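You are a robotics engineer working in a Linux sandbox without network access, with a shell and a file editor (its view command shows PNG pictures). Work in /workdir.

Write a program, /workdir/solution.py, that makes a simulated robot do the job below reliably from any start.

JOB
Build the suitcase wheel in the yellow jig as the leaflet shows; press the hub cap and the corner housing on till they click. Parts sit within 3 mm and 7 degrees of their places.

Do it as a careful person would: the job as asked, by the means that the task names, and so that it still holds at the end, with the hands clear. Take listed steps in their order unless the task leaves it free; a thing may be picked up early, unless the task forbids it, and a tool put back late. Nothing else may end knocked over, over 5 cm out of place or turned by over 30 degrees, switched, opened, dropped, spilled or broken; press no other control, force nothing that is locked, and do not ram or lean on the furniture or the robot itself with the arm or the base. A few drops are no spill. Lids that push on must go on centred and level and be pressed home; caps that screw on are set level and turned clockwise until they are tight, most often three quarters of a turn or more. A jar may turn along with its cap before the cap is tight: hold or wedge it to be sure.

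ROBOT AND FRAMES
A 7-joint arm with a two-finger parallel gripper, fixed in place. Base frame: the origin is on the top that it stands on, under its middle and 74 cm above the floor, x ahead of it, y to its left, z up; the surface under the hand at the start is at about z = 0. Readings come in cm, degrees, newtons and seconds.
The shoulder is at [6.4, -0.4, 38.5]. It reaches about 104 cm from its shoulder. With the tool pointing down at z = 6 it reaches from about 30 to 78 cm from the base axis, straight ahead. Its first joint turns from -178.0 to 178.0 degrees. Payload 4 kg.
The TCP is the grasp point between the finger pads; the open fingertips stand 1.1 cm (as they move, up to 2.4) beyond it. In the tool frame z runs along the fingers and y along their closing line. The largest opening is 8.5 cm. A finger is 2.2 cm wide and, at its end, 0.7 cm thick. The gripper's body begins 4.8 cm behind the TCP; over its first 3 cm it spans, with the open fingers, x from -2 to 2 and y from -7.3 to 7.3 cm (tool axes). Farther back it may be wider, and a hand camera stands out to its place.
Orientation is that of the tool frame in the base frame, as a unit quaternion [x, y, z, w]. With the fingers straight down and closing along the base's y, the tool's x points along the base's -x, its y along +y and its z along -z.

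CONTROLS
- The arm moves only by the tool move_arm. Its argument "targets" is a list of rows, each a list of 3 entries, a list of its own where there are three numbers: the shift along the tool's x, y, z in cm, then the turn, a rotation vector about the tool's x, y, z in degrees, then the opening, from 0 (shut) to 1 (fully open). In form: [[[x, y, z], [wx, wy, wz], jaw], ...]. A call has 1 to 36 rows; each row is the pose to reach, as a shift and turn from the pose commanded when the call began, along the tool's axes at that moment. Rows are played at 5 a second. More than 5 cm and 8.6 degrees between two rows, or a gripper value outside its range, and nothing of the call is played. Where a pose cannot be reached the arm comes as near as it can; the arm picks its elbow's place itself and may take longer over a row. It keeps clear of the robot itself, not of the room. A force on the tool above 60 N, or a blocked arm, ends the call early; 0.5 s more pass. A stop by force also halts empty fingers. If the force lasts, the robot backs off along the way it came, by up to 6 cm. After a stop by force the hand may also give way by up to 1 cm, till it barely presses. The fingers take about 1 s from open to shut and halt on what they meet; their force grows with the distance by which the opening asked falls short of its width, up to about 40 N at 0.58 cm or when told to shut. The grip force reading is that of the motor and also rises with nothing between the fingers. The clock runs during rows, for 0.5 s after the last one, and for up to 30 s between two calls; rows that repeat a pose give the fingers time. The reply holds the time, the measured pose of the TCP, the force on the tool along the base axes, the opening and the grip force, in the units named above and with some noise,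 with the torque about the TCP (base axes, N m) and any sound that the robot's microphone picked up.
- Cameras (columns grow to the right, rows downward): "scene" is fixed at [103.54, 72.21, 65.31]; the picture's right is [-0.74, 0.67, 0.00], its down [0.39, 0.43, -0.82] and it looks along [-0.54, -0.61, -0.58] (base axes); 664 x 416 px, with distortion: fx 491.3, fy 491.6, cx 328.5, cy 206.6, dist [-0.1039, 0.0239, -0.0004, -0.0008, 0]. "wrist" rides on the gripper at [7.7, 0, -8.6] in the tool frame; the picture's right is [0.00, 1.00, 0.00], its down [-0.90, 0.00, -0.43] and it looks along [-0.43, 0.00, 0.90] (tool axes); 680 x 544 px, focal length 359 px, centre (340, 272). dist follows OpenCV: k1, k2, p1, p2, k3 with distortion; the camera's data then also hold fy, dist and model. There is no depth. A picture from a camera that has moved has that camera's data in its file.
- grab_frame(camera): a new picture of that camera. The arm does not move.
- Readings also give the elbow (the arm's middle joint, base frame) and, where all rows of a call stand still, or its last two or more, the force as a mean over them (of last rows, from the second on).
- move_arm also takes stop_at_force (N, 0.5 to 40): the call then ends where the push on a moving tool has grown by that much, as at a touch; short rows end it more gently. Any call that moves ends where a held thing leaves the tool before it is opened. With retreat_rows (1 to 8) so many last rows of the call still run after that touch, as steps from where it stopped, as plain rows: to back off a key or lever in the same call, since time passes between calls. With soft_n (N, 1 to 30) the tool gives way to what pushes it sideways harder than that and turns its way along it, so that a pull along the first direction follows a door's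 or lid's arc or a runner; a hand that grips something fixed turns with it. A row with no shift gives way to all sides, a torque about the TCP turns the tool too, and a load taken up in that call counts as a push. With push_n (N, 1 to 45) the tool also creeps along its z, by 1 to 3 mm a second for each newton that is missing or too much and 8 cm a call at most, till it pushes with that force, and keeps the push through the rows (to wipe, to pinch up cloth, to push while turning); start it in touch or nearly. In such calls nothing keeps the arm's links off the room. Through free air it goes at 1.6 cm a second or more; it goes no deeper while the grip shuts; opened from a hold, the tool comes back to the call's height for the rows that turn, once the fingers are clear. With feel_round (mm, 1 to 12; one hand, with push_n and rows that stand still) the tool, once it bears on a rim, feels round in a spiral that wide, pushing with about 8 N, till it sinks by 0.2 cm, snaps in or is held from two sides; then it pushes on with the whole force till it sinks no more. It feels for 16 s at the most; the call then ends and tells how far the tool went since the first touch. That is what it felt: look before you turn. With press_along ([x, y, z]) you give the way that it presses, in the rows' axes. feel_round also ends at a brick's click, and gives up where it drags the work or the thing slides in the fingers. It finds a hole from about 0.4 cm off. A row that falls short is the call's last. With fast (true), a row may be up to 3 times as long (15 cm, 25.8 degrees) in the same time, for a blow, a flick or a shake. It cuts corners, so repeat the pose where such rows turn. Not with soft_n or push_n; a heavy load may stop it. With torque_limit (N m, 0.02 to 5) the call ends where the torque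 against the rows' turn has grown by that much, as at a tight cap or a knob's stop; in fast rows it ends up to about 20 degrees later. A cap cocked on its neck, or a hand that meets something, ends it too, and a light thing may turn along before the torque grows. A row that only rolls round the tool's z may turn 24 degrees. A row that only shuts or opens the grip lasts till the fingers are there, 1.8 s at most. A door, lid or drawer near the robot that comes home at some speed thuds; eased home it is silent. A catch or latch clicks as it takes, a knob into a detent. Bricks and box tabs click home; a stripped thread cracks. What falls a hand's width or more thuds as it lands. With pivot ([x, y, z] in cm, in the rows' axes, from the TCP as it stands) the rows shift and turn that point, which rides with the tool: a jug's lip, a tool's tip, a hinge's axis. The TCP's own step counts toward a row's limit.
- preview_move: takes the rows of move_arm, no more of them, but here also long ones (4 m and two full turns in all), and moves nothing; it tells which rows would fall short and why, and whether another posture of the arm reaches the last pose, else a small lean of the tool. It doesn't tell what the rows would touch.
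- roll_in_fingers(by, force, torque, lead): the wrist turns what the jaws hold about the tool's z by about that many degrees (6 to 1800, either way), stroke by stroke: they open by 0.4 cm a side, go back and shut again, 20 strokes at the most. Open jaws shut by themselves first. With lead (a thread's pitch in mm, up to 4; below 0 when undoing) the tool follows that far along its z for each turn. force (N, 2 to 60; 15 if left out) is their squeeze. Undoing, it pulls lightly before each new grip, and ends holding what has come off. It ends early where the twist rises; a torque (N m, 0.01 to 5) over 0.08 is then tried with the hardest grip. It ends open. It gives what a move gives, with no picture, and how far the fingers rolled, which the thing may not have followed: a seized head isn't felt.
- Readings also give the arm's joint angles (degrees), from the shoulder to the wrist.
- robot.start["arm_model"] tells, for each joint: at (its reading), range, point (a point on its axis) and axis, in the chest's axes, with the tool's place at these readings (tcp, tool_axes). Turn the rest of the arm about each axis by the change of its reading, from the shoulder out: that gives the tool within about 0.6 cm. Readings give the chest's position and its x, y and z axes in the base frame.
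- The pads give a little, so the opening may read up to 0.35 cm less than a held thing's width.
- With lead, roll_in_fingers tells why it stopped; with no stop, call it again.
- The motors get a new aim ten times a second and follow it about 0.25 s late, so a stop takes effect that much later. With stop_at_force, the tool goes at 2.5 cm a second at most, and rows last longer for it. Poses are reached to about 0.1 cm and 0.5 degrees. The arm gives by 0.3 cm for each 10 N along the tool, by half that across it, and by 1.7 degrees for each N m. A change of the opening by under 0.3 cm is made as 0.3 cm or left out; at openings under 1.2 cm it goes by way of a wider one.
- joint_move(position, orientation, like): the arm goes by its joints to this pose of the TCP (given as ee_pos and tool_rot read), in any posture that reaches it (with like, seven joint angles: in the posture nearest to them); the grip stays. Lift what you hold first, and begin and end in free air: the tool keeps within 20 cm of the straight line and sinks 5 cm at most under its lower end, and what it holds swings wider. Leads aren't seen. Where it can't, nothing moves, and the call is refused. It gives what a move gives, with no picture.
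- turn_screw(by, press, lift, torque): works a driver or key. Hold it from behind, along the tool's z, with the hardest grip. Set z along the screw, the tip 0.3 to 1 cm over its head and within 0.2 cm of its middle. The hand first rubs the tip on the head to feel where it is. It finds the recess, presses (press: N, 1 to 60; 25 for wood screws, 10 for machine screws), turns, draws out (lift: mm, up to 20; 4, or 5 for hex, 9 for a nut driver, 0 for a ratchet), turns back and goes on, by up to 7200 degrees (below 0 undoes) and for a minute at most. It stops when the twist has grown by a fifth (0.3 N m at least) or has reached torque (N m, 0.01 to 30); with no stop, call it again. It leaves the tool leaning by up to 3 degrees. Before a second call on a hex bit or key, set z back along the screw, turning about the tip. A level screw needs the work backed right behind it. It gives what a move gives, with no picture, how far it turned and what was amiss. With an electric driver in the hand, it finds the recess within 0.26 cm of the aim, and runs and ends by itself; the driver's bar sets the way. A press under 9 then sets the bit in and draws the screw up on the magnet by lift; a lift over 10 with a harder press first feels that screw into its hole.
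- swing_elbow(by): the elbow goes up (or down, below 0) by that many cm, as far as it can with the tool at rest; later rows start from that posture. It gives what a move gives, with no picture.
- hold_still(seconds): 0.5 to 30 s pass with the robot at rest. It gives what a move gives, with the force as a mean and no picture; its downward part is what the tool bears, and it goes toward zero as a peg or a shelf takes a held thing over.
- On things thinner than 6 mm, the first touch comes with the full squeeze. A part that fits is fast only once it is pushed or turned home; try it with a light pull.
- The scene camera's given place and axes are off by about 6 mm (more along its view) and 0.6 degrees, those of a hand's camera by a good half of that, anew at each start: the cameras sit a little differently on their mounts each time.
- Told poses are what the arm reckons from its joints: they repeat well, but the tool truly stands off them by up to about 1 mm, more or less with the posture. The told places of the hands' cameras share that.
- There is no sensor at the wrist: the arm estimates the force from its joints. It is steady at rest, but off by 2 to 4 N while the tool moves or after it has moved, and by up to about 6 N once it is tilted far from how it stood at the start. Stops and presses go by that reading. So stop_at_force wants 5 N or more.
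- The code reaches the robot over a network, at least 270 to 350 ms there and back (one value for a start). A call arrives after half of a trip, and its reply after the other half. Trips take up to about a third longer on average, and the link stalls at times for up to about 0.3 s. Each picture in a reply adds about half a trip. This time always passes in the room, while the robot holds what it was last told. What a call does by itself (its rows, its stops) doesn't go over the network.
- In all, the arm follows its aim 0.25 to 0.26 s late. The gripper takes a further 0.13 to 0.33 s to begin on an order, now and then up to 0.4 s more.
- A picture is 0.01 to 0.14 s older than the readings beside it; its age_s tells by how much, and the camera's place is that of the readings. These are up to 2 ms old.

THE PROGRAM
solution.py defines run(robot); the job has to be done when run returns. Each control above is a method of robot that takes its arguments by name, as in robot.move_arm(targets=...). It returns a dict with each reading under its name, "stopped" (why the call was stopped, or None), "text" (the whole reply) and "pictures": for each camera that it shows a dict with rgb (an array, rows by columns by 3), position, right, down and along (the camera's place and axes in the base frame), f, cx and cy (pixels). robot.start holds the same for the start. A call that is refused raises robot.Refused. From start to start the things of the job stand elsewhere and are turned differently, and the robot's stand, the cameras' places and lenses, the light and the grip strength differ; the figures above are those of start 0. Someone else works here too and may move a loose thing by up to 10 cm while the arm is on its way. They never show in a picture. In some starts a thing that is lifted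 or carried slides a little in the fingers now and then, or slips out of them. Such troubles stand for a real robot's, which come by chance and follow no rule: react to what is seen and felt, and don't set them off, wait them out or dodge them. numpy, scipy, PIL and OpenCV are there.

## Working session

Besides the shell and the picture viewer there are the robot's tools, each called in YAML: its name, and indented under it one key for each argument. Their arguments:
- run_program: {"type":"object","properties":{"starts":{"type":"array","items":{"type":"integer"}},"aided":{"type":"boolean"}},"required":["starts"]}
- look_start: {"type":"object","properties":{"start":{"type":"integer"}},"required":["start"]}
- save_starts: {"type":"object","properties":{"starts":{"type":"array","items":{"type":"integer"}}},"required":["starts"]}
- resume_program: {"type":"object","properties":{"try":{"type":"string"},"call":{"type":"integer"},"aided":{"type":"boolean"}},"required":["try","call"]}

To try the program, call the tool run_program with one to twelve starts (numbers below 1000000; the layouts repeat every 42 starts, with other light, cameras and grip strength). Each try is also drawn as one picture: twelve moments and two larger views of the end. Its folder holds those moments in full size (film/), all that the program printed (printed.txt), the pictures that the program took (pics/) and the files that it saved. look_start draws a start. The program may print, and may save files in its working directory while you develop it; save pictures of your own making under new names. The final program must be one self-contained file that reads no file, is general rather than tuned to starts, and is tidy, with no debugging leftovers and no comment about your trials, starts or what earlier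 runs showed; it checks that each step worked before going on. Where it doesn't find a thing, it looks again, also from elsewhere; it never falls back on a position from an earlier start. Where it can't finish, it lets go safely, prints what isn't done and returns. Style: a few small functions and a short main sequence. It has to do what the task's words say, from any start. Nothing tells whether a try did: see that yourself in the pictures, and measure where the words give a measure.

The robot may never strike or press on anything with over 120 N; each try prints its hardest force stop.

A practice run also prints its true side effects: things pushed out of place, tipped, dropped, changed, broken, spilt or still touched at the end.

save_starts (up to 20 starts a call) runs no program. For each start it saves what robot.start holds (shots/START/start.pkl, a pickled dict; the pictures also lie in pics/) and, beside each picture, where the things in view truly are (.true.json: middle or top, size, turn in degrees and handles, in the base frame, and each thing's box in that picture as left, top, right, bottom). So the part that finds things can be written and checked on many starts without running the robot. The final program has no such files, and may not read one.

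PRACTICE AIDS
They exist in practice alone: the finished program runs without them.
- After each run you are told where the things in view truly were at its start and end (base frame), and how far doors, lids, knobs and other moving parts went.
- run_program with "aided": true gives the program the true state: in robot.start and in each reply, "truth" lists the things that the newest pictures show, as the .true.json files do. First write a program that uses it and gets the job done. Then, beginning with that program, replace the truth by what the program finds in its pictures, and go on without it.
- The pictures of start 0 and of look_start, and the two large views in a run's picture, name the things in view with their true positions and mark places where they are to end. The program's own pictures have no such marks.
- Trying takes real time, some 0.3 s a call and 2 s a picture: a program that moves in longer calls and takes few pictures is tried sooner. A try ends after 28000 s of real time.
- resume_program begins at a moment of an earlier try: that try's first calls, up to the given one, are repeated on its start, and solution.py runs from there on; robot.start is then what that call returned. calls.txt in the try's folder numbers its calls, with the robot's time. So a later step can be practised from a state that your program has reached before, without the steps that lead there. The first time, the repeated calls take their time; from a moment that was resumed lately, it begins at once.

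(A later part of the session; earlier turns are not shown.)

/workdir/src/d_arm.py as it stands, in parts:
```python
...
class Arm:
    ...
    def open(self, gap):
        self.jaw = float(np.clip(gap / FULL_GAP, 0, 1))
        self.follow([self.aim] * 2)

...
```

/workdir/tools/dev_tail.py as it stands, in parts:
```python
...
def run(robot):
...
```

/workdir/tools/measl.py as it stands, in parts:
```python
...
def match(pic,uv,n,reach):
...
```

```bash
cd /workdir; cat > tools/show.py <<'E'
import sys,re
# compact view of a run log: python tools/show.py folder [from] [to] [-a]
f=sys.argv[1]; args=[a for a in sys.argv[2:] if a[0]!='-']; lo=int(args[0]) if args else 0; hi=int(args[1]) if len(args)>1 else 10**9
full='-a' in sys.argv
n=0; run=[]
def flush():
    global run
    if run: print(f"   push#{run[0][0]}", " ".join(f"{z}/{F}" for _,z,F in run)); run=[]
for l in open(f+'/log.txt'):
    l=l.rstrip(); m=re.match(r'#(\d+)',l)
    if m: n=int(m.group(1))
    if not lo<=n<=hi: continue
    if 'picture' in l[:14]: continue
    mm=re.match(r'#\d+ move n=(\d+) t=\S+ p=\[(.*?)\] F=\[(.*?)\] gap=(\S+) el=\S+ q7=\S+ (\{.*?\})? ?(.*?) ?err=(.*)',l)
    if mm and not full:
        F=[float(x) for x in mm.group(3).split(',')]; p=[float(x) for x in mm.group(2).split(',')]
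        if mm.group(1)=='1' and not mm.group(6): run.append((n,"%.2f"%p[2],"%.0f"%max(F,key=abs))); continue
        if not mm.group(6) or mm.group(6).endswith('touch'): continue
    flush()
    if not full and (l.startswith('   notice') or l.startswith('   jig')) and '-n' not in sys.argv: continue
    print(l[:260])
flush()
E
python tools/show.py runs/016_start4
```

```text
   grip axle pin at [52.61 39.74 -0.02] polar [61.25 40.45  5.35 -0.   -0.   -0.45]
   measure axle pin [52.57 39.66 -0.07] d [-0.05 -0.08 -0.05] tilt [0.14 0.05] m 0.69
   grip axle pin at [52.57 39.66 -0.07] polar [61.18 40.42  5.31  0.06  0.14 -0.42]
   measure axle pin [52.62 39.67  0.02] d [0.05 0.01 0.09] tilt [0.38 0.14] m 0.75
   track axle pin [ 0.13 -0.01  5.2 ] d [-0.53  0.55 -0.01] [ 0.06 -0.01 -0.17] m 0.56
   seat tool yaw in jig -180 [58.15 31.32  6.4   0.46  0.41 13.7 ]
   track axle pin [ 0.14 -0.01  5.18] d [-0.17  0.01 -0.  ] [ 0.01  0.   -0.02] m 0.65
   truth pin [55.8, 30.2, 4.7] t1 [2.0, 7.5]
   track axle pin [ 0.14 -0.01  5.18] d [-0.08  0.08 -0.  ] [ 0.    0.   -0.01] m 0.59
ENDED AT axle pin [-0.01  0.    0.13] entry 0.25
   truth pin [55.9, 30.3, 3.8] t1 [1.1, 6.6]
   track axle pin [ 0.16 -0.    5.2 ] d [-0.09  0.17  0.  ] [0.02 0.01 0.02] m 0.67
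SEEN AT [-0.03 -0.02  0.15]
   truth pin [55.9, 30.3, 3.8] t0 [1.1, 6.6]
   measure axle pin [55.76 30.29  1.17] d [-0.03 -0.03  0.  ] tilt [0.23 0.07] m 0.73
RESTS AT [0.05 0.   0.  ] 0.73
   grip lower wheel at [39.52 39.06  0.04] polar [51.47 49.36  2.43 -0.   -0.    0.64]
   truth pin [55.9, 30.3, 3.8] t0 [1.1, 6.6]
   measure lower wheel [39.59 39.06  0.  ] d [ 0.07  0.   -0.03] tilt [0.13 0.15] m 0.78
   grip lower wheel at [39.59 39.06  0.  ] polar [51.53 49.3   2.4  -0.    0.2   0.7 ]
   truth pin [55.9, 30.3, 3.8] t0 [1.1, 6.6]
   measure lower wheel [39.61 39.05  0.01] d [ 0.01 -0.01  0.  ] tilt [0.48 0.5 ] m 0.67
   truth pin [55.9, 30.3, 3.8] t0 [1.1, 6.6]
   track lower wheel [0.04 0.01 2.46] d [-0.01 -0.42  0.  ] [-0.01  0.02 -0.  ] m 0.61
   seat tool yaw in jig -180 [58.25 31.31  3.84  0.7  -0.16 13.82]
   truth pin [55.9, 30.3, 3.8] t0 [1.1, 6.6]; wheel [55.9, 30.2, 9.0] t1 [8.3, 9.7]
   track lower wheel [0.03 0.01 2.46] d [0.02 0.04 0.  ] [-0.  0.  0.] m 0.62
   truth pin [55.9, 30.3, 3.8] t0 [1.1, 6.6]; wheel [55.9, 30.3, 7.8] t1 [7.1, 8.5]
   track lower wheel [0.03 0.01 2.46] d [-0.01 -0.   -0.  ] [ 0. -0. -0.] m 0.62
ENDED AT lower wheel [0.03 0.   0.05] entry 4.96
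   truth pin [55.9, 30.3, 3.8] t0 [1.1, 6.6]; wheel [55.9, 30.3, 2.1] t1 [1.4, 2.8]
   track lower wheel [-0.02  0.01  2.5 ] d [-0.01 -0.7   0.  ] [-0.05 -0.    0.04] m 0.40
SEEN AT [ 0.1  -0.    0.05]
   truth pin [55.9, 30.3, 3.8] t0 [1.1, 6.6]; wheel [55.9, 30.3, 2.1] t0 [1.4, 2.7]
   measure lower wheel [55.75 30.3   1.43] d [-0.05 -0.02  0.05] tilt [0.26 0.09] m 0.60
RESTS AT [ 0.04 -0.02  0.05] 0.6
   grip lower bearing at [33.28 28.26 -0.07] polar [39.46 46.03  2.48 -0.35  4.99  3.97]
   truth pin [55.9, 30.3, 3.8] t0 [1.1, 6.6]; wheel [55.9, 30.3, 2.1] t0 [1.4, 2.7]
   measure lower bearing [33.37 28.33  0.01] d [0.08 0.07 0.08] tilt [0.04 0.01] m 0.65
   grip lower bearing at [33.37 28.33  0.01] polar [39.56 46.01  2.56 -0.33  5.02  3.99]
   truth pin [55.9, 30.3, 3.8] t0 [1.1, 6.6]; wheel [55.9, 30.3, 2.1] t0 [1.4, 2.7]
   measure lower bearing [33.36 28.31 -0.03] d [-0.01 -0.03 -0.04] tilt [ 0.07 -0.07] m 0.73
TOUCH lower bearing tilt 5 [ 0.01  0.02 -0.11] [-0.8 -1.3  0.6]
   truth pin [55.9, 30.3, 3.8] t0 [1.1, 6.6]; wheel [55.9, 30.3, 2.1] t0 [1.4, 2.7]
   track lower bearing [-0.   0.   2.6] d [ 0.01 -0.21 -0.  ] [-0.03  0.    0.05] m 0.74
   seat tool yaw in jig 30 [  58.15   31.18    4.75    3.24   -3.37 -135.98]
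#62 move n=30 t=114.8 p=[55.84, 30.04, 11.17] F=[1.4, -0.2, 0.3] gap=1.85 el=59 q7=-97
   push#63 11.19/1
   truth pin [55.9, 30.3, 3.8] t0 [1.1, 6.6]; wheel [55.9, 30.3, 2.1] t0 [1.4, 2.7]; bearing [55.8, 30.2, 9.0] t0 [8.7, 9.3]
   track lower bearing [-0.01  0.    2.61] d [-0.02  0.64  0.  ] [-0.    0.    0.01] m 0.76
   truth pin [55.9, 30.3, 3.8] t0 [1.1, 6.6]; wheel [55.9, 30.3, 2.1] t0 [1.4, 2.7]; bearing [55.9, 30.3, 7.8] t1 [7.5, 8.1]
   track lower bearing [-0.01  0.    2.61] d [-0.03 -0.15  0.  ] [-0.  0. -0.] m 0.78
ENDED AT lower bearing [-0.08  0.    4.05] entry 4.45
   push#69 8.79/4 8.77/7 8.70/7 8.69/11 8.65/12 8.63/16 8.49/16 8.38/20 8.20/20 7.99/20 7.87/20 7.63/20 7.46/20 7.28/20 7.08/20 6.84/20 6.70/20 6.50/19 6.19/19 5.96/20 5.81/19 5.62/20 5.44/20 5.21/20
PUSHED TO [0.01 0.   0.46] False
   truth pin [55.9, 30.3, 3.8] t0 [1.1, 6.6]; wheel [55.9, 30.3, 2.1] t0 [1.4, 2.7]; bearing [55.9, 30.3, 3.1] t0 [2.8, 3.4]
   track lower bearing [-0.03  0.    2.57] d [ 0.   -0.47 -0.  ] [-0.02 -0.   -0.04] m 0.59
SEEN AT [-0.   -0.05  0.56]
   truth pin [56.0, 30.3, 3.8] t0 [1.1, 6.6]; wheel [56.0, 30.3, 2.1] t0 [1.4, 2.7]; bearing [56.0, 30.3, 3.1] t1 [2.8, 3.4]
   measure lower bearing [55.86 30.33  2.78] d [ 0.04 -0.04  0.62] tilt [ 0.11 -0.23] m 0.62
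RESTS AT [0.   0.06 0.62] 0.62
PRESS from [-0.07 -0.01  0.59]
   push#102 5.84/4 5.84/8 5.84/13 5.83/16 5.80/18 5.80/20 5.70/21 5.47/21 5.29/21 5.24/22 5.24/27 5.23/29 5.23/31 5.23/35 5.23/38 5.23/41 5.23/45 5.23/48 5.23/50
PRESSED to [ 0.03 -0.06  0.01] False
   truth pin [56.0, 30.3, 3.8] t0 [1.1, 6.6]; wheel [56.0, 30.3, 2.1] t0 [1.4, 2.7]; bearing [56.0, 30.3, 2.5] t0 [2.2, 2.8]
   truth pin [56.0, 30.3, 3.8] t0 [1.1, 6.6]; wheel [56.0, 30.3, 2.1] t0 [1.4, 2.7]; bearing [56.0, 30.3, 2.5] t0 [2.2, 2.8]
   grip wheel fork at [75.19 37.54  2.48] polar [ 78.1   28.29   4.64   6.22 -13.65  24.49]
   truth pin [56.0, 30.3, 3.8] t0 [1.1, 6.6]; wheel [56.0, 30.3, 2.1] t0 [1.4, 2.7]; bearing [56.0, 30.3, 2.5] t0 [2.2, 2.8]
   measure wheel fork [75.23 37.51  2.42] d [ 0.05 -0.03 -0.06] tilt [-0.03  0.06] m 0.63
   grip wheel fork at [75.23 37.51  2.42] polar [ 78.13  28.26   4.58   6.07 -13.69  24.15]
   truth pin [56.0, 30.3, 3.8] t0 [1.1, 6.6]; wheel [56.0, 30.3, 2.1] t0 [1.4, 2.7]; bearing [56.0, 30.3, 2.5] t0 [2.2, 2.8]
   measure wheel fork [75.36 37.57  2.63] d [0.12 0.05 0.21] tilt [-0.58 -0.2 ] m 0.49
   truth pin [56.0, 30.3, 3.8] t0 [1.1, 6.6]; wheel [56.0, 30.3, 2.1] t0 [1.4, 2.7]; bearing [56.0, 30.3, 2.5] t0 [2.2, 2.8]
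   track wheel fork [0.04 0.03 2.35] d [ 0.06  0.47 -0.41] [-0.04 -0.04  0.03] m 0.50
   seat tool yaw in jig -166 [ 57.79  31.11   5.82   6.72 -12.67  27.43]
   truth pin [56.0, 30.3, 3.8] t0 [1.1, 6.6]; wheel [56.0, 30.3, 2.1] t0 [1.4, 2.7]; fork [54.6, 27.9, 9.4] t89 [7.6, 11.1]; bearing [56.0, 30.3, 2.5] t0 [2.2, 2.8]
   track wheel fork [0.08 0.02 2.33] d [-0.06 -0.31 -0.08] [ 0.04 -0.01 -0.02] m 0.52
   truth pin [56.0, 30.3, 3.8] t0 [1.1, 6.6]; wheel [56.0, 30.3, 2.1] t0 [1.4, 2.7]; fork [54.6, 27.8, 8.1] t90 [6.4, 9.9]; bearing [56.0, 30.3, 2.5] t0 [2.2, 2.8]
   track wheel fork [0.08 0.01 2.33] d [-0.03  0.01 -0.08] [-0.   -0.01  0.  ] m 0.51
ENDED AT wheel fork [-0.03  0.04  0.13] entry 3.84
   truth pin [55.9, 30.3, 3.8] t1 [1.1, 6.6]; wheel [55.9, 30.2, 2.1] t0 [1.4, 2.7]; fork [54.7, 27.9, 3.6] t90 [1.9, 5.4]; bearing [55.9, 30.3, 2.5] t0 [2.2, 2.8]
   track wheel fork [0.06 0.02 2.35] d [-0.06  0.    0.09] [-0.02  0.    0.01] m 0.52
SEEN AT [ 0.03 -0.    0.14]
   truth pin [55.9, 30.3, 3.8] t0 [1.1, 6.6]; wheel [55.9, 30.2, 2.1] t0 [1.4, 2.7]; fork [54.7, 27.9, 3.6] t90 [1.9, 5.3]; bearing [55.9, 30.3, 2.5] t0 [2.2, 2.8]
   measure wheel fork [55.82 30.33  3.76] d [ 0.   -0.    0.18] tilt [ 0.03 -0.16] m 0.60
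RESTS AT [0.   0.01 0.18] 0.6
   grip upper bearing at [61.06 57.08 -0.07] polar [ 78.84  46.01   2.6    1.04 -14.96   3.99]
   truth pin [55.9, 30.3, 3.8] t0 [1.1, 6.6]; wheel [55.9, 30.2, 2.1] t0 [1.4, 2.7]; fork [54.7, 27.9, 3.6] t90 [1.9, 5.3]; bearing [55.9, 30.3, 2.5] t0 [2.2, 2.8]
   measure upper bearing [61.13 56.96 -0.21] d [ 0.07 -0.12 -0.14] tilt [0.02 0.04] m 0.81
   grip upper bearing at [61.13 56.96 -0.21] polar [ 78.8   45.91   2.46   1.06 -14.92   4.09]
   truth pin [55.9, 30.3, 3.8] t0 [1.1, 6.6]; wheel [55.9, 30.2, 2.1] t0 [1.4, 2.7]; fork [54.7, 27.9, 3.6] t90 [1.9, 5.3]; bearing [55.9, 30.3, 2.5] t0 [2.2, 2.8]
   measure upper bearing [61.15 56.98 -0.07] d [0.02 0.02 0.14] tilt [0.03 0.13] m 0.68
TOUCH upper bearing tilt 15 [-0.06 -0.02 -0.1 ] [-0.4  0.3  0. ]
   truth pin [55.9, 30.3, 3.8] t0 [1.1, 6.6]; wheel [55.9, 30.2, 2.1] t0 [1.4, 2.7]; fork [54.7, 27.9, 3.6] t90 [1.9, 5.3]; bearing [55.9, 30.3, 2.5] t0 [2.2, 2.8]
   track upper bearing [-0.24 -0.01  2.72] d [-0.03  0.43 -0.03] [ 0.02  0.05 -0.02] m 0.61
   seat tool yaw in jig 180 [ 57.9   31.21   7.08   3.71 -13.97  13.31]
   truth pin [55.9, 30.3, 3.8] t0 [1.1, 6.6]; wheel [55.9, 30.2, 2.1] t0 [1.4, 2.7]; bearing [55.8, 30.4, 10.2] t1 [9.9, 10.6]; fork [54.7, 27.9, 3.6] t90 [1.9, 5.3]; bearing [55.9, 30.3, 2.5] t0 [2.2, 2.8]
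   track upper bearing [-0.19 -0.    2.65] d [-0.01 -0.34 -0.  ] [ 0.05  0.   -0.07] m 0.68
   truth pin [55.9, 30.3, 3.8] t0 [1.1, 6.6]; wheel [55.9, 30.2, 2.1] t0 [1.4, 2.7]; bearing [55.8, 30.3, 7.7] t1 [7.4, 8.0]; fork [54.7, 27.9, 3.6] t90 [1.9, 5.3]; bearing [55.9, 30.3, 2.5] t0 [2.2, 2.8]
   track upper bearing [-0.18 -0.    2.63] d [-0.  -0.2 -0. ] [ 0.01  0.   -0.02] m 0.67
ENDED AT upper bearing [-0.   -0.01  1.84] entry 2.25
   push#166 8.79/5 8.77/8 8.75/9 8.73/12 8.61/13 8.50/13 8.38/13 8.11/14 7.89/14 7.68/14 7.47/14 7.32/14 7.07/14 7.04/16 7.02/20 6.99/22 6.97/26 6.91/26 6.90/28 6.89/32 6.89/34 6.88/36 6.88/39 6.88/40 6.87/43 6.87/46 6.87/47
#193 move n=1 t=297.0 p=[55.62, 29.99, 6.96] F=[-1.4, 0.5, 4.8] gap=1.85 el=64 q7=35  stops so far: 1 | stopped in row 1: the arm was blocked (hand on something outside); the commanded pose is now the measured one err=[170, 68, 370] 3.4
#194 move n=2 t=298.3 p=[55.65, 30.02, 6.96] F=[0.1, 1.0, 4.3] gap=1.85 el=64 q7=35  stops so far: 1 err=[11, 5, 0] 0.2
PUSHED TO [-0.12  0.04 -0.01] False
   truth pin [56.0, 30.4, 3.8] t1 [1.1, 6.6]; wheel [55.9, 30.3, 2.1] t0 [1.4, 2.7]; bearing [56.0, 30.4, 4.8] t1 [4.5, 5.1]; fork [54.7, 28.0, 3.6] t90 [1.9, 5.4]; bearing [55.9, 30.4, 2.5] t1 [2.2, 2.8]
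   track upper bearing [-0.2   0.    2.59] d [ 0.02 -0.26  0.  ] [-0.02  0.   -0.04] m 0.64
SEEN AT [-0.06  0.04  0.06]
#196 move n=2 t=300.6 p=[55.57, 30.0, 6.79] F=[-0.2, -0.7, 0.3] gap=2.76 el=63 q7=35  stops so far: 1 err=[3, 3, -17] 0.1
#197 move n=6 t=302.6 p=[55.6, 30.02, 13.81] F=[-0.3, -0.4, 0.4] gap=2.76 el=68 q7=32  stops so far: 1 err=[6, 5, -15] 0.3
   truth pin [55.9, 30.4, 3.8] t0 [1.1, 6.6]; wheel [55.9, 30.3, 2.1] t0 [1.4, 2.7]; bearing [55.9, 30.4, 4.8] t2 [4.5, 5.1]; fork [54.7, 28.0, 3.6] t90 [1.9, 5.3]; bearing [55.9, 30.4, 2.5] t1 [2.2, 2.9]
   measure upper bearing [55.82 30.38  4.55] d [0.02 0.05 0.17] tilt [ 0.13 -0.17] m 0.73
RESTS AT [-0.05 -0.02  0.17] 0.73
   grip upper wheel at [37.07  6.32  0.02] polar [31.97 11.48  2.57  0.26 10.   -1.48]
#199 move n=2 t=305.3 p=[55.59, 30.02, 13.78] F=[-0.2, -0.1, 0.5] gap=6.63 el=68 q7=32  stops so far: 1 err=[5, 5, -18] 0.2
#200 move n=13 t=308.8 p=[37.41, 6.35, 10.84] F=[1.3, 0.6, -0.5] gap=6.63 el=70 q7=20  stops so far: 1 err=[1, -2, -18] 0.3
   truth pin [55.9, 30.4, 3.8] t0 [1.1, 6.6]; wheel [55.9, 30.3, 2.1] t0 [1.4, 2.7]; bearing [55.9, 30.4, 4.8] t2 [4.5, 5.1]; fork [54.7, 28.0, 3.6] t90 [1.9, 5.3]; bearing [55.9, 30.4, 2.5] t1 [2.2, 2.9]
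   measure upper wheel [37.18  6.31  0.03] d [ 0.11 -0.01  0.02] tilt [0.29 0.03] m 0.87
   grip upper wheel at [37.18  6.31  0.03] polar [32.08 11.42  2.59  0.28 10.28 -1.42]
#202 move n=2 t=310.7 p=[37.53, 6.34, 10.85] F=[1.2, 0.6, -1.2] gap=6.63 el=70 q7=20  stops so far: 1 err=[1, -2, -17] 0.4
#203 move n=17 t=314.9 p=[37.48, 6.37, 3.04] F=[0.8, -0.1, -1.4] gap=6.63 el=64 q7=25 {'stop_at_force': 8} stops so far: 1 err=[-4, 1, -17] 0.3
   truth pin [55.9, 30.4, 3.8] t0 [1.1, 6.6]; wheel [55.9, 30.3, 2.1] t0 [1.4, 2.7]; bearing [55.9, 30.4, 4.8] t2 [4.5, 5.1]; fork [54.7, 28.0, 3.6] t90 [1.9, 5.3]; bearing [55.9, 30.4, 2.5] t1 [2.2, 2.9]
   measure upper wheel [37.19  6.31  0.05] d [ 0.01 -0.    0.02] tilt [0.52 0.05] m 0.74
#205 move n=2 t=316.7 p=[37.52, 6.37, 2.82] F=[0.2, 0.9, -0.5] gap=6.63 el=64 q7=25  stops so far: 1 err=[-2, 1, -21] 0.3
#206 move n=4 t=318.4 p=[37.52, 6.37, 2.47] F=[-0.6, 1.3, -0.8] gap=6.63 el=64 q7=25 {'stop_at_force': 6} stops so far: 1 err=[-2, 1, -16] 0.3
#207 move n=2 t=320.4 p=[37.54, 6.38, 2.49] F=[-0.6, 1.5, -0.6] gap=4.91 el=64 q7=25  stops so far: 1 err=[0, 2, -14] 0.3
   truth pin [55.9, 30.4, 3.8] t0 [1.1, 6.6]; wheel [55.9, 30.3, 2.1] t0 [1.4, 2.7]; bearing [55.9, 30.4, 4.8] t2 [4.5, 5.1]; fork [54.7, 28.0, 3.6] t90 [1.9, 5.3]; bearing [55.9, 30.4, 2.5] t1 [2.2, 2.9]
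   track upper wheel [0.24 0.01 2.48] d [-0.02 -0.03 -0.01] [ 0.04 -0.04  0.01] m 0.66
#209 move n=5 t=322.9 p=[37.51, 6.35, 4.48] F=[1.4, 0.3, -0.5] gap=4.91 el=65 q7=24  stops so far: 1 err=[-3, -1, -15] 0.3
   seat tool yaw in jig 180 [58.52 31.37  6.97 -1.82  9.97 13.48]
#210 move n=15 t=326.8 p=[56.13, 30.46, 12.35] F=[-1.8, 0.6, -1.3] gap=4.91 el=58 q7=19  stops so far: 1 err=[9, 1, -14] 0.1
   truth pin [55.9, 30.4, 3.8] t0 [1.1, 6.6]; wheel [55.9, 30.3, 2.1] t0 [1.4, 2.7]; bearing [55.9, 30.4, 4.8] t2 [4.5, 5.1]; fork [54.7, 28.0, 3.6] t90 [1.9, 5.3]; bearing [55.9, 30.4, 2.5] t1 [2.2, 2.9]; wheel [56.0, 30.3, 10.5] t179 [9.8, 11.2]
   track upper wheel [0.23 0.01 2.49] d [ 0.   -0.01 -0.  ] [-0.01 -0.    0.01] m 0.68
#212 move n=2 t=328.8 p=[56.03, 30.45, 9.58] F=[0.6, -0.1, -2.3] gap=4.91 el=57 q7=20  stops so far: 1 err=[-1, -1, -9] 0.2
   truth pin [55.9, 30.4, 3.8] t0 [1.1, 6.6]; wheel [55.9, 30.3, 2.1] t0 [1.4, 2.7]; bearing [55.9, 30.4, 4.8] t2 [4.5, 5.1]; fork [54.7, 28.0, 3.6] t90 [1.9, 5.3]; bearing [55.9, 30.4, 2.5] t1 [2.2, 2.9]; wheel [55.9, 30.3, 7.7] t179 [7.0, 8.4]
   track upper wheel [0.24 0.01 2.48] d [-0.01  0.12  0.  ] [ 0.01  0.   -0.01] m 0.67
#214 move n=2 t=330.8 p=[56.06, 30.46, 9.09] F=[-0.5, 0.1, -2.4] gap=4.91 el=57 q7=20  stops so far: 1 err=[1, 2, -16] 0.3
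ENDED AT upper wheel [-0.09 -0.03  0.12] entry 1.88
   truth pin [55.9, 30.4, 3.8] t0 [1.1, 6.6]; wheel [55.9, 30.3, 2.1] t0 [1.4, 2.7]; bearing [55.9, 30.4, 4.8] t1 [4.5, 5.1]; fork [54.7, 28.0, 3.6] t90 [1.9, 5.3]; bearing [55.9, 30.4, 2.5] t0 [2.2, 2.8]; wheel [55.9, 30.4, 5.2] t179 [4.6, 5.9]
   track upper wheel [0.25 0.01 2.47] d [ 0.03  0.14 -0.01] [ 0.01 -0.   -0.01] m 0.66
SEEN AT [-0.09 -0.05  0.16]
#217 move n=2 t=336.5 p=[56.07, 30.42, 7.08] F=[1.3, 0.4, -0.1] gap=5.93 el=55 q7=20  stops so far: 1 err=[-1, -10, -1] 0.0
#218 move n=6 t=338.6 p=[56.05, 30.45, 14.08] F=[2.2, -0.6, 1.2] gap=5.93 el=59 q7=20  stops so far: 1 err=[-3, -7, -1] 0.3
   truth pin [55.9, 30.4, 3.8] t0 [1.1, 6.6]; wheel [55.9, 30.3, 2.1] t0 [1.4, 2.7]; bearing [55.9, 30.4, 4.8] t1 [4.5, 5.1]; fork [54.7, 28.0, 3.6] t90 [1.9, 5.3]; bearing [55.9, 30.4, 2.5] t0 [2.2, 2.8]; wheel [55.9, 30.3, 5.2] t179 [4.5, 5.9]
   measure upper wheel [55.78 30.29  4.59] d [-0.   -0.01  0.09] tilt [ 0.05 -0.16] m 0.76
RESTS AT [0.01 0.01 0.09] 0.76
   grip hub cap at [64.78 22.08 -0.02] polar [62.79 20.59  2.43 -0.    0.   -0.59]
#220 move n=2 t=341.1 p=[56.06, 30.46, 14.09] F=[2.3, -0.7, 1.2] gap=3.8 el=59 q7=20  stops so far: 1 err=[-2, -6, 0] 0.1
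#221 move n=9 t=343.9 p=[64.78, 22.02, 10.99] F=[1.6, 2.2, -0.8] gap=3.8 el=59 q7=10  stops so far: 1 err=[-7, -7, -3] 0.5
   truth pin [55.9, 30.4, 3.8] t0 [1.1, 6.6]; wheel [55.9, 30.3, 2.1] t0 [1.4, 2.7]; bearing [55.9, 30.4, 4.8] t1 [4.5, 5.1]; fork [54.7, 28.0, 3.6] t90 [1.9, 5.3]; bearing [55.9, 30.4, 2.5] t0 [2.2, 2.8]; wheel [55.9, 30.3, 5.2] t179 [4.5, 5.9]
< truncated lines 152-167 >
...]; fork [54.7, 28.0, 3.6] t90 [1.9, 5.3]; bearing [55.9, 30.4, 2.5] t0 [2.2, 2.8]; wheel [55.9, 30.3, 5.2] t179 [4.5, 5.9]; cap [55.9, 30
   track hub cap [-0.03  0.01  2.55] d [-0.03  0.27 -0.  ] [ 0. -0.  0.] m 0.64
#234 move n=3 t=365.4 p=[55.89, 30.2, 10.04] F=[2.1, 0.4, 0.8] gap=2.16 el=62 q7=24  stops so far: 1 err=[0, -11, 3] 0.3
   truth pin [55.9, 30.4, 3.8] t0 [1.1, 6.6]; wheel [55.9, 30.3, 2.1] t0 [1.4, 2.7]; bearing [55.9, 30.4, 4.8] t1 [4.5, 5.1]; fork [54.7, 28.0, 3.6] t90 [1.9, 5.3]; bearing [55.9, 30.4, 2.5] t0 [2.2, 2.8]; wheel [55.9, 30.3, 5.2] t179 [4.5, 5.9]; cap [55.9, 30
   track hub cap [-0.04  0.01  2.53] d [-0.04 -0.31 -0.  ] [-0.    0.   -0.02] m 0.62
#236 move n=2 t=367.4 p=[55.9, 30.21, 9.61] F=[1.1, -0.7, 0.4] gap=2.16 el=62 q7=24  stops so far: 1 err=[0, -10, 5] 0.4
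ENDED AT hub cap [-0.06  0.09  0.09] entry 0.85
#238 move n=1 t=371.4 p=[55.85, 30.26, 8.39] F=[1.2, 1.7, 3.4] gap=2.16 el=61 q7=24  stops so far: 1 err=[-4, -5, 19] 0.3
#239 move n=1 t=372.5 p=[55.95, 30.32, 8.4] F=[0.7, 1.8, 6.0] gap=2.16 el=61 q7=24  stops so far: 1 err=[1, -4, 40] 0.3
#240 move n=1 t=373.5 p=[55.96, 30.37, 8.39] F=[0.4, 1.8, 9.1] gap=2.16 el=61 q7=24  stops so far: 1 err=[8, 3, 59] 0.4
#241 move n=1 t=374.6 p=[55.99, 30.39, 8.35] F=[-0.2, 0.6, 11.3] gap=2.16 el=61 q7=24  stops so far: 1 err=[18, 11, 75] 0.4
#242 move n=1 t=375.6 p=[55.9, 30.32, 8.26] F=[0.1, 0.4, 12.5] gap=2.16 el=61 q7=24  heard: snap | stops so far: 1 err=[19, 12, 86] 0.8
#243 move n=1 t=376.6 p=[55.95, 30.3, 8.23] F=[-0.2, -0.3, 16.2] gap=2.16 el=61 q7=24  stops so far: 1 err=[25, 11, 103] 0.6
#244 move n=1 t=377.7 p=[55.97, 30.33, 8.22] F=[-0.1, -0.4, 18.9] gap=2.16 el=61 q7=24  stops so far: 1 err=[32, 13, 122] 0.6
#245 move n=1 t=378.7 p=[55.95, 30.36, 8.22] F=[0.3, -0.2, 20.6] gap=2.16 el=61 q7=24  stops so far: 1 err=[37, 19, 142] 0.9
#246 move n=1 t=379.7 p=[55.98, 30.33, 8.22] F=[1.9, -0.7, 22.2] gap=2.16 el=61 q7=24  stops so far: 1 err=[48, 21, 162] 1.1
#247 move n=1 t=380.8 p=[55.98, 30.36, 8.21] F=[1.9, -1.0, 24.4] gap=2.16 el=61 q7=24  stops so far: 1 err=[56, 27, 180] 1.1
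#248 move n=1 t=381.8 p=[55.98, 30.36, 8.2] F=[0.6, -1.7, 28.2] gap=2.16 el=61 q7=24  stops so far: 1 err=[65, 32, 199] 1.1
#249 move n=1 t=382.8 p=[55.97, 30.36, 8.2] F=[0.7, -1.3, 30.8] gap=2.16 el=61 q7=24  stops so far: 1 err=[73, 37, 219] 1.2
#250 move n=1 t=383.9 p=[55.96, 30.36, 8.2] F=[0.8, -1.8, 33.7] gap=2.16 el=61 q7=24  stops so far: 1 err=[80, 42, 239] 1.5
#251 move n=1 t=384.9 p=[55.96, 30.36, 8.2] F=[1.7, -0.6, 36.5] gap=2.16 el=61 q7=24  stops so far: 1 err=[87, 48, 259] 1.6
#252 move n=1 t=385.9 p=[55.96, 30.36, 8.19] F=[0.8, -1.2, 39.6] gap=2.16 el=61 q7=24  stops so far: 1 err=[95, 53, 278] 1.7
#253 move n=1 t=386.9 p=[55.96, 30.37, 8.19] F=[0.6, -0.7, 42.0] gap=2.16 el=61 q7=23  stops so far: 1 err=[102, 58, 297] 1.9
#254 move n=1 t=387.9 p=[55.98, 30.34, 8.19] F=[1.1, -1.5, 45.1] gap=2.16 el=61 q7=24  stops so far: 1 err=[112, 62, 317] 2.2
#255 move n=1 t=389.1 p=[55.98, 30.36, 8.19] F=[1.2, -1.2, 46.3] gap=2.16 el=61 q7=24  stops so far: 1 err=[122, 69, 336] 2.2
#256 move n=1 t=390.1 p=[55.97, 30.36, 8.19] F=[1.2, -2.3, 49.9] gap=2.16 el=61 q7=24  stops so far: 1 err=[129, 74, 356] 2.2
#257 move n=9 t=392.8 p=[55.9, 30.27, 8.22] F=[2.9, 0.4, 0.7] gap=2.16 el=61 q7=24  stops so far: 1 err=[1, -4, 3] 0.1
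PUSHED TO [ 0.02  0.03 -0.09] False
   truth pin [55.9, 30.3, 3.8] t1 [1.1, 6.6]; wheel [55.9, 30.3, 2.1] t0 [1.4, 2.8]; bearing [55.9, 30.3, 4.7] t1 [4.4, 5.1]; fork [54.6, 28.0, 3.6] t90 [1.9, 5.3]; bearing [55.9, 30.3, 2.5] t0 [2.2, 2.8]; wheel [55.9, 30.3, 5.2] t179 [4.5, 5.9]; cap [55.9, 30
   track hub cap [-0.05  0.01  2.48] d [-0.03 -1.53 -0.  ] [-0.01  0.   -0.05] m 0.60
SEEN AT [ 0.06 -0.   -0.  ]
#259 move n=2 t=395.0 p=[55.73, 30.26, 8.17] F=[1.9, -0.3, 1.4] gap=3.17 el=61 q7=24  stops so far: 1 err=[-16, -5, -2] 0.1
#260 move n=6 t=397.0 p=[55.89, 30.27, 15.17] F=[1.6, 0.3, 1.0] gap=3.17 el=65 q7=22  stops so far: 1 err=[0, -4, -2] 0.2
   truth pin [55.9, 30.3, 3.8] t0 [1.1, 6.6]; wheel [55.9, 30.3, 2.1] t0 [1.4, 2.7]; bearing [55.9, 30.3, 4.7] t1 [4.4, 5.1]; fork [54.6, 28.0, 3.6] t90 [1.9, 5.3]; bearing [55.9, 30.3, 2.5] t0 [2.2, 2.8]; wheel [55.9, 30.3, 5.2] t179 [4.5, 5.9]; cap [55.9, 30
   measure hub cap [55.77 30.32  6.35] d [-0.04  0.    0.56] tilt [ 0.16 -0.16] m 0.43
RESTS AT [ 0.03 -0.03  0.56] 0.43
#262 move n=2 t=398.9 p=[55.87, 30.21, 16.33] F=[-0.2, 0.6, 0.0] gap=3.17 el=65 q7=21  stops so far: 1 err=[-2, -11, -3] 0.3
#263 move n=2 t=400.7 p=[55.75, 30.2, 16.32] F=[-0.6, -0.1, 0.6] gap=0.0 el=65 q7=21  stops so far: 1 err=[-14, -12, -4] 0.3
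#264 move n=4 t=402.4 p=[55.84, 30.22, 9.79] F=[-2.1, 0.4, 2.3] gap=0.0 el=62 q7=23  stops so far: 1 err=[-5, -10, -2] 0.3
#265 move n=4 t=404.0 p=[55.89, 30.26, 9.36] F=[-2.2, 0.1, 3.7] gap=0.0 el=61 q7=23 {'stop_at_force': 6} stops so far: 1 err=[0, -6, 20] 0.3
PRESS from [ 0.   -0.06 -0.  ]
#266 move n=1 t=405.1 p=[55.9, 30.3, 9.35] F=[-2.7, 0.0, 6.3] gap=0.0 el=61 q7=23  stops so far: 1 err=[1, -7, 39] 0.4
#267 move n=1 t=406.1 p=[55.93, 30.38, 9.33] F=[-2.8, -0.2, 10.8] gap=0.0 el=61 q7=23  stops so far: 1 err=[5, -1, 57] 0.1
#268 move n=1 t=407.2 p=[55.93, 30.36, 9.32] F=[-3.0, -0.4, 12.9] gap=0.0 el=61 q7=23  stops so far: 1 err=[9, 3, 76] 0.2
#269 move n=1 t=408.2 p=[55.95, 30.34, 9.31] F=[-2.6, 0.9, 15.8] gap=0.0 el=61 q7=23  stops so far: 1 err=[15, 6, 95] 0.3
#270 move n=1 t=409.3 p=[55.96, 30.36, 9.29] F=[-3.4, 0.6, 18.6] gap=0.0 el=61 q7=23  stops so far: 1 err=[23, 10, 113] 0.7
#271 move n=1 t=410.4 p=[55.97, 30.36, 9.28] F=[-3.3, 0.3, 21.5] gap=0.0 el=61 q7=23  stops so far: 1 err=[31, 15, 132] 0.9
#272 move n=1 t=411.5 p=[55.94, 30.33, 9.28] F=[-2.7, -0.1, 22.7] gap=0.0 el=61 q7=23  stops so far: 1 err=[36, 17, 152] 0.9
#273 move n=1 t=412.5 p=[55.98, 30.35, 9.29] F=[-2.9, -0.7, 25.5] gap=0.0 el=61 q7=22  stops so far: 1 err=[46, 20, 173] 1.0
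#274 move n=1 t=413.6 p=[55.98, 30.35, 9.29] F=[-3.2, -0.9, 28.3] gap=0.0 el=61 q7=22  stops so far: 1 err=[56, 23, 193] 1.2
#275 move n=1 t=414.6 p=[55.96, 30.31, 9.28] F=[-2.7, -0.9, 31.1] gap=0.0 el=61 q7=23  stops so far: 1 err=[63, 22, 211] 1.3
#276 move n=1 t=415.7 p=[55.94, 30.38, 9.28] F=[-2.0, -1.7, 33.7] gap=0.0 el=61 q7=22  stops so far: 1 err=[69, 30, 231] 1.5
#277 move n=1 t=416.7 p=[55.95, 30.37, 9.27] F=[-2.2, -2.7, 35.7] gap=0.0 el=61 q7=22  stops so far: 1 err=[76, 35, 250] 1.4
#278 move n=1 t=417.8 p=[55.94, 30.34, 9.27] F=[-3.1, -2.6, 38.9] gap=0.0 el=61 q7=23  stops so far: 1 err=[80, 37, 270] 1.7
#279 move n=1 t=418.8 p=[55.96, 30.35, 9.26] F=[-3.0, -2.9, 41.4] gap=0.0 el=61 q7=23  stops so far: 1 err=[88, 42, 289] 1.7
#280 move n=1 t=419.9 p=[55.96, 30.37, 9.26] F=[-2.9, -3.4, 44.0] gap=0.0 el=61 q7=22  stops so far: 1 err=[95, 47, 309] 1.7
#281 move n=1 t=421.0 p=[55.97, 30.36, 9.26] F=[-3.7, -3.3, 47.0] gap=0.0 el=61 q7=22  stops so far: 1 err=[103, 52, 329] 1.8
#282 move n=1 t=422.0 p=[55.96, 30.37, 9.25] F=[-3.8, -4.3, 49.9] gap=0.0 el=61 q7=22  stops so far: 1 err=[110, 57, 347] 1.9
#283 move n=1 t=423.0 p=[55.95, 30.32, 9.25] F=[-3.6, -4.0, 52.9] gap=0.0 el=61 q7=23  stops so far: 1 err=[118, 57, 367] 2.0
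#284 move n=9 t=425.7 p=[55.87, 30.27, 9.35] F=[-1.3, -1.0, 2.9] gap=0.0 el=61 q7=22  stops so far: 1 err=[-2, -5, 10] 0.3
PRESSED to [-0.02 -0.05 -0.01] False
#285 move n=7 t=427.9 p=[55.82, 30.25, 17.33] F=[1.5, 0.0, -1.2] gap=0.0 el=66 q7=21  stops so far: 1 err=[-7, -7, -3] 0.3
   grip corner housing at [54.1  12.52  2.69] polar [48.96 13.21  3.02 -0.   -0.   58.49]
#286 move n=2 t=430.2 p=[55.82, 30.25, 17.32] F=[1.5, -0.1, -1.1] gap=7.23 el=66 q7=21  stops so far: 1 err=[-7, -7, -4] 0.3
#287 move n=14 t=433.8 p=[53.61, 11.13, 10.91] F=[0.9, -0.6, -0.6] gap=7.23 el=67 q7=62  stops so far: 1 err=[-13, -7, -11] 0.4
   truth pin [55.9, 30.4, 3.8] t0 [1.1, 6.6]; wheel [56.0, 30.4, 2.1] t0 [1.4, 2.7]; bearing [55.9, 30.4, 4.7] t0 [4.4, 5.0]; fork [54.7, 28.0, 3.6] t90 [1.9, 5.3]; bearing [55.9, 30.4, 2.5] t0 [2.2, 2.8]; wheel [55.9, 30.4, 5.2] t180 [4.5, 5.8]; cap [55.9, 30
   measure corner housing [54.22 12.51  2.75] d [ 0.12 -0.01  0.06] tilt [ 0.11 -0.1 ] m 0.71
   grip corner housing at [54.22 12.51  2.75] polar [49.06 13.17  3.08  0.12  0.09 58.18]
#289 move n=2 t=436.3 p=[53.69, 11.14, 10.92] F=[1.6, -1.0, -1.1] gap=7.23 el=67 q7=62  stops so far: 1 err=[-16, -5, -10] 0.2
#290 move n=16 t=440.4 p=[53.72, 11.21, 3.65] F=[0.1, 1.3, 1.5] gap=7.23 el=63 q7=62 {'stop_at_force': 8} stops so far: 1 err=[-13, 2, -5] 0.2
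   truth pin [55.9, 30.4, 3.8] t0 [1.1, 6.6]; wheel [56.0, 30.4, 2.1] t0 [1.4, 2.7]; bearing [55.9, 30.4, 4.7] t0 [4.4, 5.0]; fork [54.7, 28.0, 3.6] t90 [1.9, 5.3]; bearing [55.9, 30.4, 2.5] t0 [2.2, 2.8]; wheel [55.9, 30.4, 5.2] t180 [4.5, 5.8]; cap [55.9, 30
   measure corner housing [54.25 12.5   2.75] d [ 0.03 -0.01 -0.  ] tilt [0.15 0.11] m 0.61
#292 move n=2 t=442.3 p=[53.74, 11.2, 3.46] F=[1.2, 1.0, 3.0] gap=7.23 el=62 q7=62  stops so far: 1 err=[-14, 1, -5] 0.4
#293 move n=4 t=443.9 p=[53.71, 11.18, 3.08] F=[0.8, 1.7, 2.4] gap=7.23 el=62 q7=62 {'stop_at_force': 6} stops so far: 1 err=[-17, -1, -3] 0.4
#294 move n=2 t=446.5 p=[53.71, 11.18, 3.03] F=[0.4, 1.2, 0.5] gap=5.59 el=62 q7=62  stops so far: 1 err=[-17, -1, -8] 0.4
   truth pin [55.9, 30.4, 3.8] t0 [1.1, 6.6]; wheel [56.0, 30.4, 2.1] t0 [1.4, 2.7]; bearing [55.9, 30.4, 4.7] t0 [4.4, 5.0]; fork [54.7, 28.0, 3.6] t90 [1.9, 5.3]; bearing [55.9, 30.4, 2.5] t0 [2.2, 2.8]; wheel [55.9, 30.4, 5.2] t180 [4.5, 5.8]; cap [55.9, 30
   track corner housing [1.41 0.11 0.29] d [-0.1   0.33  0.04] [-0.04 -0.03 -0.  ] m 0.35
#296 move n=6 t=449.2 p=[53.75, 11.12, 5.02] F=[1.0, 0.8, -0.5] gap=5.59 el=63 q7=62  stops so far: 1 err=[-13, -7, -9] 0.4
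   seat tool yaw in jig 180 [53.49 29.09  3.87  0.53  0.18 15.74]
#297 move n=16 t=453.3 p=[49.98, 23.23, 8.78] F=[0.7, 1.4, 0.0] gap=5.59 el=66 q7=28  stops so far: 1 err=[-9, -2, -11] 0.3
   truth pin [55.9, 30.4, 3.8] t0 [1.1, 6.6]; wheel [56.0, 30.4, 2.1] t0 [1.4, 2.7]; bearing [55.9, 30.4, 4.7] t0 [4.4, 5.0]; fork [54.7, 28.0, 3.6] t90 [1.9, 5.3]; bearing [55.9, 30.4, 2.5] t0 [2.2, 2.8]; wheel [55.9, 30.4, 5.2] t180 [4.5, 5.8]; cap [55.9, 30
   track corner housing [1.5  0.03 0.2 ] d [ 0.34 -0.65  0.15] [ 0.08 -0.08 -0.08] m 0.43
#299 move n=3 t=455.5 p=[50.46, 23.66, 4.23] F=[-0.4, 0.9, 0.2] gap=5.59 el=62 q7=28  stops so far: 1 err=[-10, 0, -4] 0.5
   truth pin [55.9, 30.4, 3.8] t0 [1.1, 6.6]; wheel [56.0, 30.4, 2.1] t0 [1.4, 2.7]; bearing [55.9, 30.4, 4.7] t0 [4.4, 5.0]; fork [54.7, 28.0, 3.6] t90 [1.9, 5.3]; bearing [55.9, 30.4, 2.5] t0 [2.2, 2.8]; wheel [55.9, 30.4, 5.2] t180 [4.5, 5.8]; cap [55.9, 30
   track corner housing [1.5  0.02 0.2 ] d [0.11 0.04 0.09] [ 0.   -0.01  0.  ] m 0.42
#301 move n=2 t=457.5 p=[50.68, 23.78, 3.81] F=[0.3, 1.0, 1.4] gap=5.59 el=62 q7=28  stops so far: 1 err=[-14, -5, 3] 0.6
ENDED AT corner housing [ 0.92 -0.08  0.04] entry 2.40
#303 move n=1 t=461.9 p=[52.39, 25.3, 3.83] F=[0.6, 0.9, 2.7] gap=5.59 el=61 q7=29  stops so far: 1 err=[3, -6, 5] 0.3
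#304 move n=1 t=462.9 p=[52.5, 25.4, 3.8] F=[-1.0, -1.5, 6.3] gap=5.59 el=61 q7=29  stops so far: 1 err=[5, -15, 7] 0.6
#305 move n=1 t=463.9 p=[52.58, 25.61, 3.84] F=[-0.1, -1.9, 4.9] gap=5.59 el=61 q7=28  stops so far: 1 err=[4, -14, 12] 0.5
#306 move n=1 t=465.0 p=[52.72, 25.77, 3.84] F=[-0.9, -1.1, 5.6] gap=5.59 el=61 q7=28  stops so far: 1 err=[3, -11, 18] 0.4
#307 move n=1 t=466.0 p=[52.8, 25.85, 3.81] F=[-3.1, -0.9, 7.3] gap=5.59 el=61 q7=28  stops so far: 1 err=[-6, -15, 21] 0.3
#308 move n=1 t=467.2 p=[52.9, 25.96, 3.8] F=[-4.2, -1.7, 7.1] gap=5.59 el=61 q7=28  heard: snap | stops so far: 1 err=[-12, -16, 23] 0.5
#309 move n=1 t=468.3 p=[52.99, 25.98, 3.81] F=[-5.6, -2.9, 8.3] gap=5.59 el=61 q7=28  stops so far: 1 err=[-20, -25, 26] 0.4
#310 move n=1 t=469.3 p=[53.02, 25.99, 3.8] F=[-8.9, -5.0, 11.5] gap=5.59 el=61 q7=28  stops so far: 1 err=[-30, -39, 28] 0.4
#311 move n=1 t=470.4 p=[53.04, 26.0, 3.8] F=[-10.9, -7.8, 12.7] gap=5.59 el=60 q7=28  stops so far: 1 err=[-41, -54, 30] 0.4
#312 move n=1 t=471.4 p=[53.03, 26.02, 3.81] F=[-15.1, -10.6, 16.4] gap=5.59 el=60 q7=28  stops so far: 1 err=[-54, -68, 32] 0.6
#313 move n=1 t=472.4 p=[53.04, 26.03, 3.81] F=[-15.6, -12.1, 15.7] gap=5.59 el=60 q7=28  stops so far: 1 err=[-66, -82, 35] 0.9
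#314 move n=1 t=473.5 p=[53.05, 26.04, 3.81] F=[-17.9, -13.4, 18.7] gap=5.59 el=60 q7=28  stops so far: 1 err=[-79, -96, 37] 1.4
#315 move n=1 t=474.5 p=[53.07, 26.06, 3.79] F=[-19.4, -15.8, 20.9] gap=5.59 el=60 q7=28  stops so far: 1 err=[-91, -109, 37] 1.5
#316 move n=1 t=475.6 p=[53.11, 26.09, 3.76] F=[-20.9, -17.0, 19.8] gap=5.59 el=60 q7=28  stops so far: 1 err=[-100, -121, 34] 1.7
#317 move n=1 t=476.6 p=[53.28, 26.21, 3.64] F=[-19.8, -17.5, 18.1] gap=5.56 el=60 q7=28  stops so far: 1 err=[-96, -125, 20] 1.9
#318 move n=1 t=477.8 p=[53.29, 26.22, 3.64] F=[-20.7, -19.5, 15.8] gap=5.59 el=60 q7=28  stops so far: 1 err=[-106, -141, 5] 1.9
#319 move n=1 t=478.8 p=[53.28, 26.23, 3.64] F=[-22.3, -21.6, 15.8] gap=5.59 el=60 q7=28  stops so far: 1 err=[-118, -158, -8] 1.8
#320 move n=1 t=479.8 p=[53.26, 26.25, 3.64] F=[-23.6, -23.8, 13.4] gap=5.59 el=60 q7=28  stops so far: 1 err=[-132, -172, -22] 1.6
#321 move n=1 t=480.9 p=[53.26, 26.29, 3.67] F=[-23.6, -25.2, 13.7] gap=5.59 el=60 q7=27  stops so far: 1 err=[-144, -184, -33] 1.7
#322 move n=1 t=481.9 p=[53.28, 26.28, 3.65] F=[-24.1, -25.9, 11.5] gap=5.59 el=60 q7=28  stops so far: 1 err=[-156, -199, -47] 2.0
#323 move n=1 t=483.0 p=[53.27, 26.3, 3.67] F=[-23.9, -26.7, 10.3] gap=5.59 el=60 q7=28  stops so far: 1 err=[-171, -211, -59] 2.5
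#324 move n=7 t=485.2 p=[53.22, 26.18, 3.68] F=[-2.5, -1.3, -1.5] gap=5.59 el=60 q7=28  stops so far: 1 err=[-6, -11, -10] 0.3
PUSHED TO [-0.46  0.02 -0.1 ] False
   truth pin [56.0, 30.5, 3.8] t2 [1.1, 6.6]; wheel [56.0, 30.4, 2.1] t1 [1.4, 2.8]; bearing [56.0, 30.5, 4.8] t1 [4.4, 5.1]; fork [54.8, 28.1, 3.6] t90 [2.0, 5.3]; bearing [56.0, 30.4, 2.5] t0 [2.2, 2.8]; wheel [56.0, 30.5, 5.2] t179 [4.5, 5.9]; cap [56.1, 30
   track corner housing [1.63 0.   0.13] d [-0.17 -1.01 -0.03] [ 0.13 -0.01 -0.07] m 0.18
SEEN AT [-0.59 -0.01 -0.01]
#326 move n=2 t=487.6 p=[53.25, 26.24, 3.75] F=[-1.6, 1.3, 0.2] gap=6.53 el=60 q7=28  stops so far: 1 err=[-3, -5, -3] 0.5
#327 move n=6 t=489.6 p=[53.28, 26.29, 10.71] F=[-0.7, -1.0, -1.5] gap=6.53 el=65 q7=26  stops so far: 1 err=[0, 0, -7] 0.5
   truth pin [56.0, 30.4, 3.8] t1 [1.1, 6.6]; wheel [56.0, 30.4, 2.1] t0 [1.4, 2.7]; bearing [56.0, 30.4, 4.7] t0 [4.4, 5.0]; fork [54.8, 28.0, 3.6] t90 [1.9, 5.3]; bearing [56.0, 30.4, 2.5] t0 [2.2, 2.8]; wheel [56.0, 30.4, 5.2] t180 [4.5, 5.9]; cap [56.0, 30
   measure corner housing [53.87 26.97  3.56] d [0.05 0.04 0.01] tilt [-0.02 -0.39] m 0.59
RESTS AT [-0.06  0.01  0.01] 0.59
```

View /workdir/runs/016_start4/film.png

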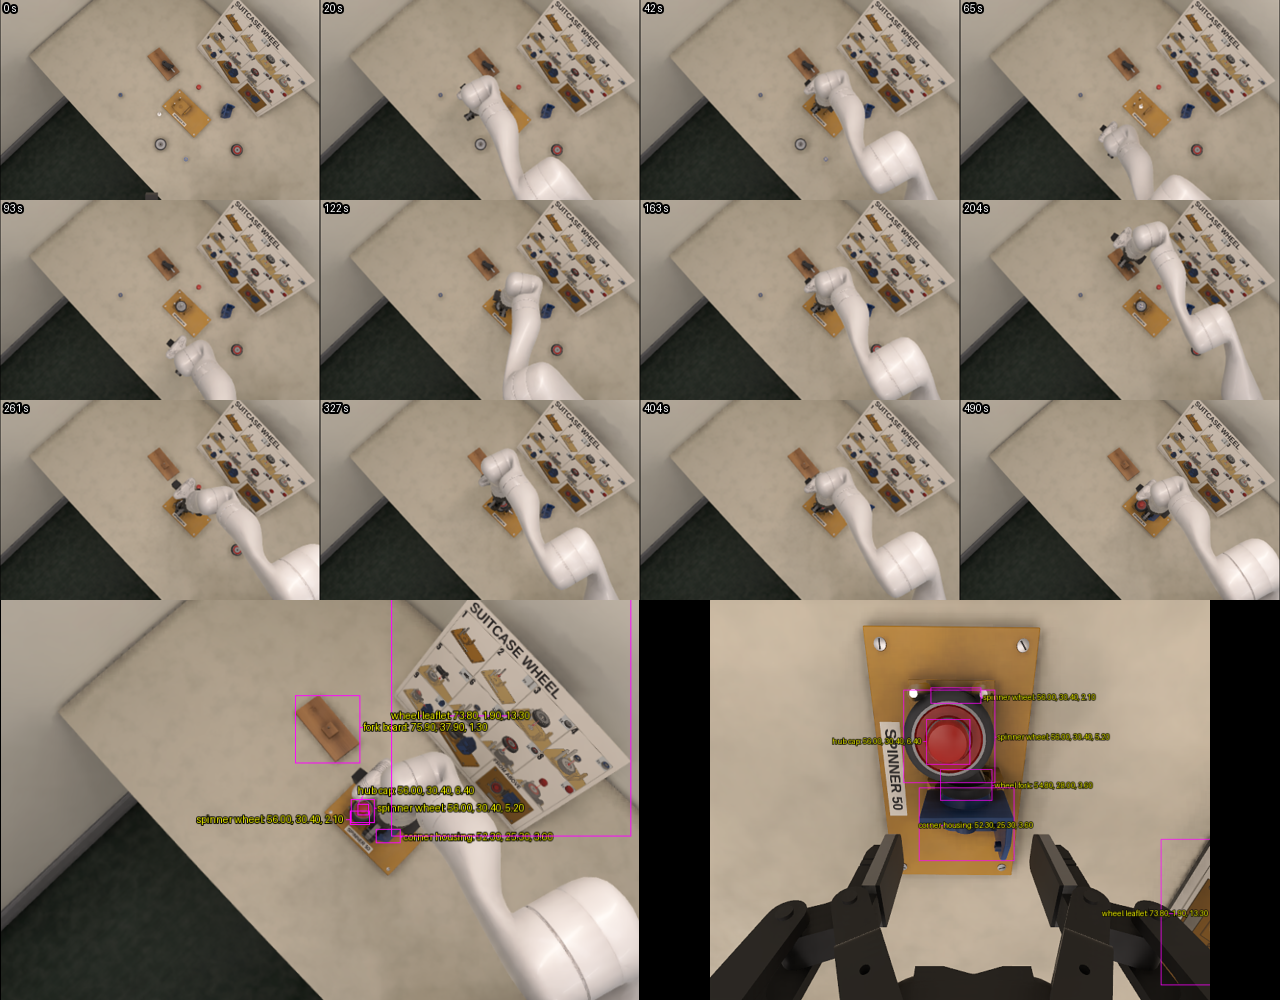

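```bash
cd /workdir
sed -i 's/    l=l.rstrip(); m=/    l=re.sub(r"\\|? ?stops so far: \\d+ ?\\|?","",l.rstrip()); m=/; s/^    if .picture. in l\[:14\]: continue/    if "picture" in l[:14] or (l.startswith("   truth") and "-t" not in sys.argv): continue/; s/if mm.group(1)==.1. and not mm.group(6):/if mm.group(1)=="1" and not mm.group(6).strip():/; s/if not mm.group(6) or mm.group(6).endswith/if not mm.group(6).strip() or mm.group(6).strip().endswith/' tools/show.py; ls runs/016_start4; grep -n "picture" runs/016_start4/log.txt | awk '{print $1,$3}' | sed 's/.*#//' | tr '\n' ';'
python - <<'E'
import cv2,numpy as np
ov=np.vstack([cv2.imread(f'runs/016_start4/ov{k}.jpg') for k in range(4)])
t=[ov[r*320:r*320+320,c*320:c*320+320] for r in range(ov.shape[0]//320) for c in range(5)]
t=[x for x in t if x.mean()>1]
print(len(t))
s=t[-20:]
s=[x for i,x in enumerate(s)]
cv2.imwrite('/tmp/a.png',np.vstack([np.hstack(s[i:i+5]) for i in range(0,20,5)]))
E
```

```text
calls.pkl
calls.txt
film
film.png
log.txt
ov0.jpg
ov1.jpg
ov2.jpg
ov3.jpg
pics
printed.txt
solution.py
3 1;5 2;7 3;10 4;13 5;17 6;20 7;22 8;25 9;28 10;31 11;34 12;38 13;41 14;43 15;46 16;49 17;52 18;55 19;60 20;64 21;66 22;94 23;97 24;124 25;126 26;129 27;132 28;136 29;139 30;141 31;144 32;147 33;150 34;153 35;158 36;161 37;163 38;195 39;198 40;201 41;204 42;208 43;211 44;213 45;216 46;219 47;222 48;225 49;230 50;233 51;235 52;258 53;261 54;288 55;291 56;295 57;298 58;300 59;325 60;328 61;80
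```

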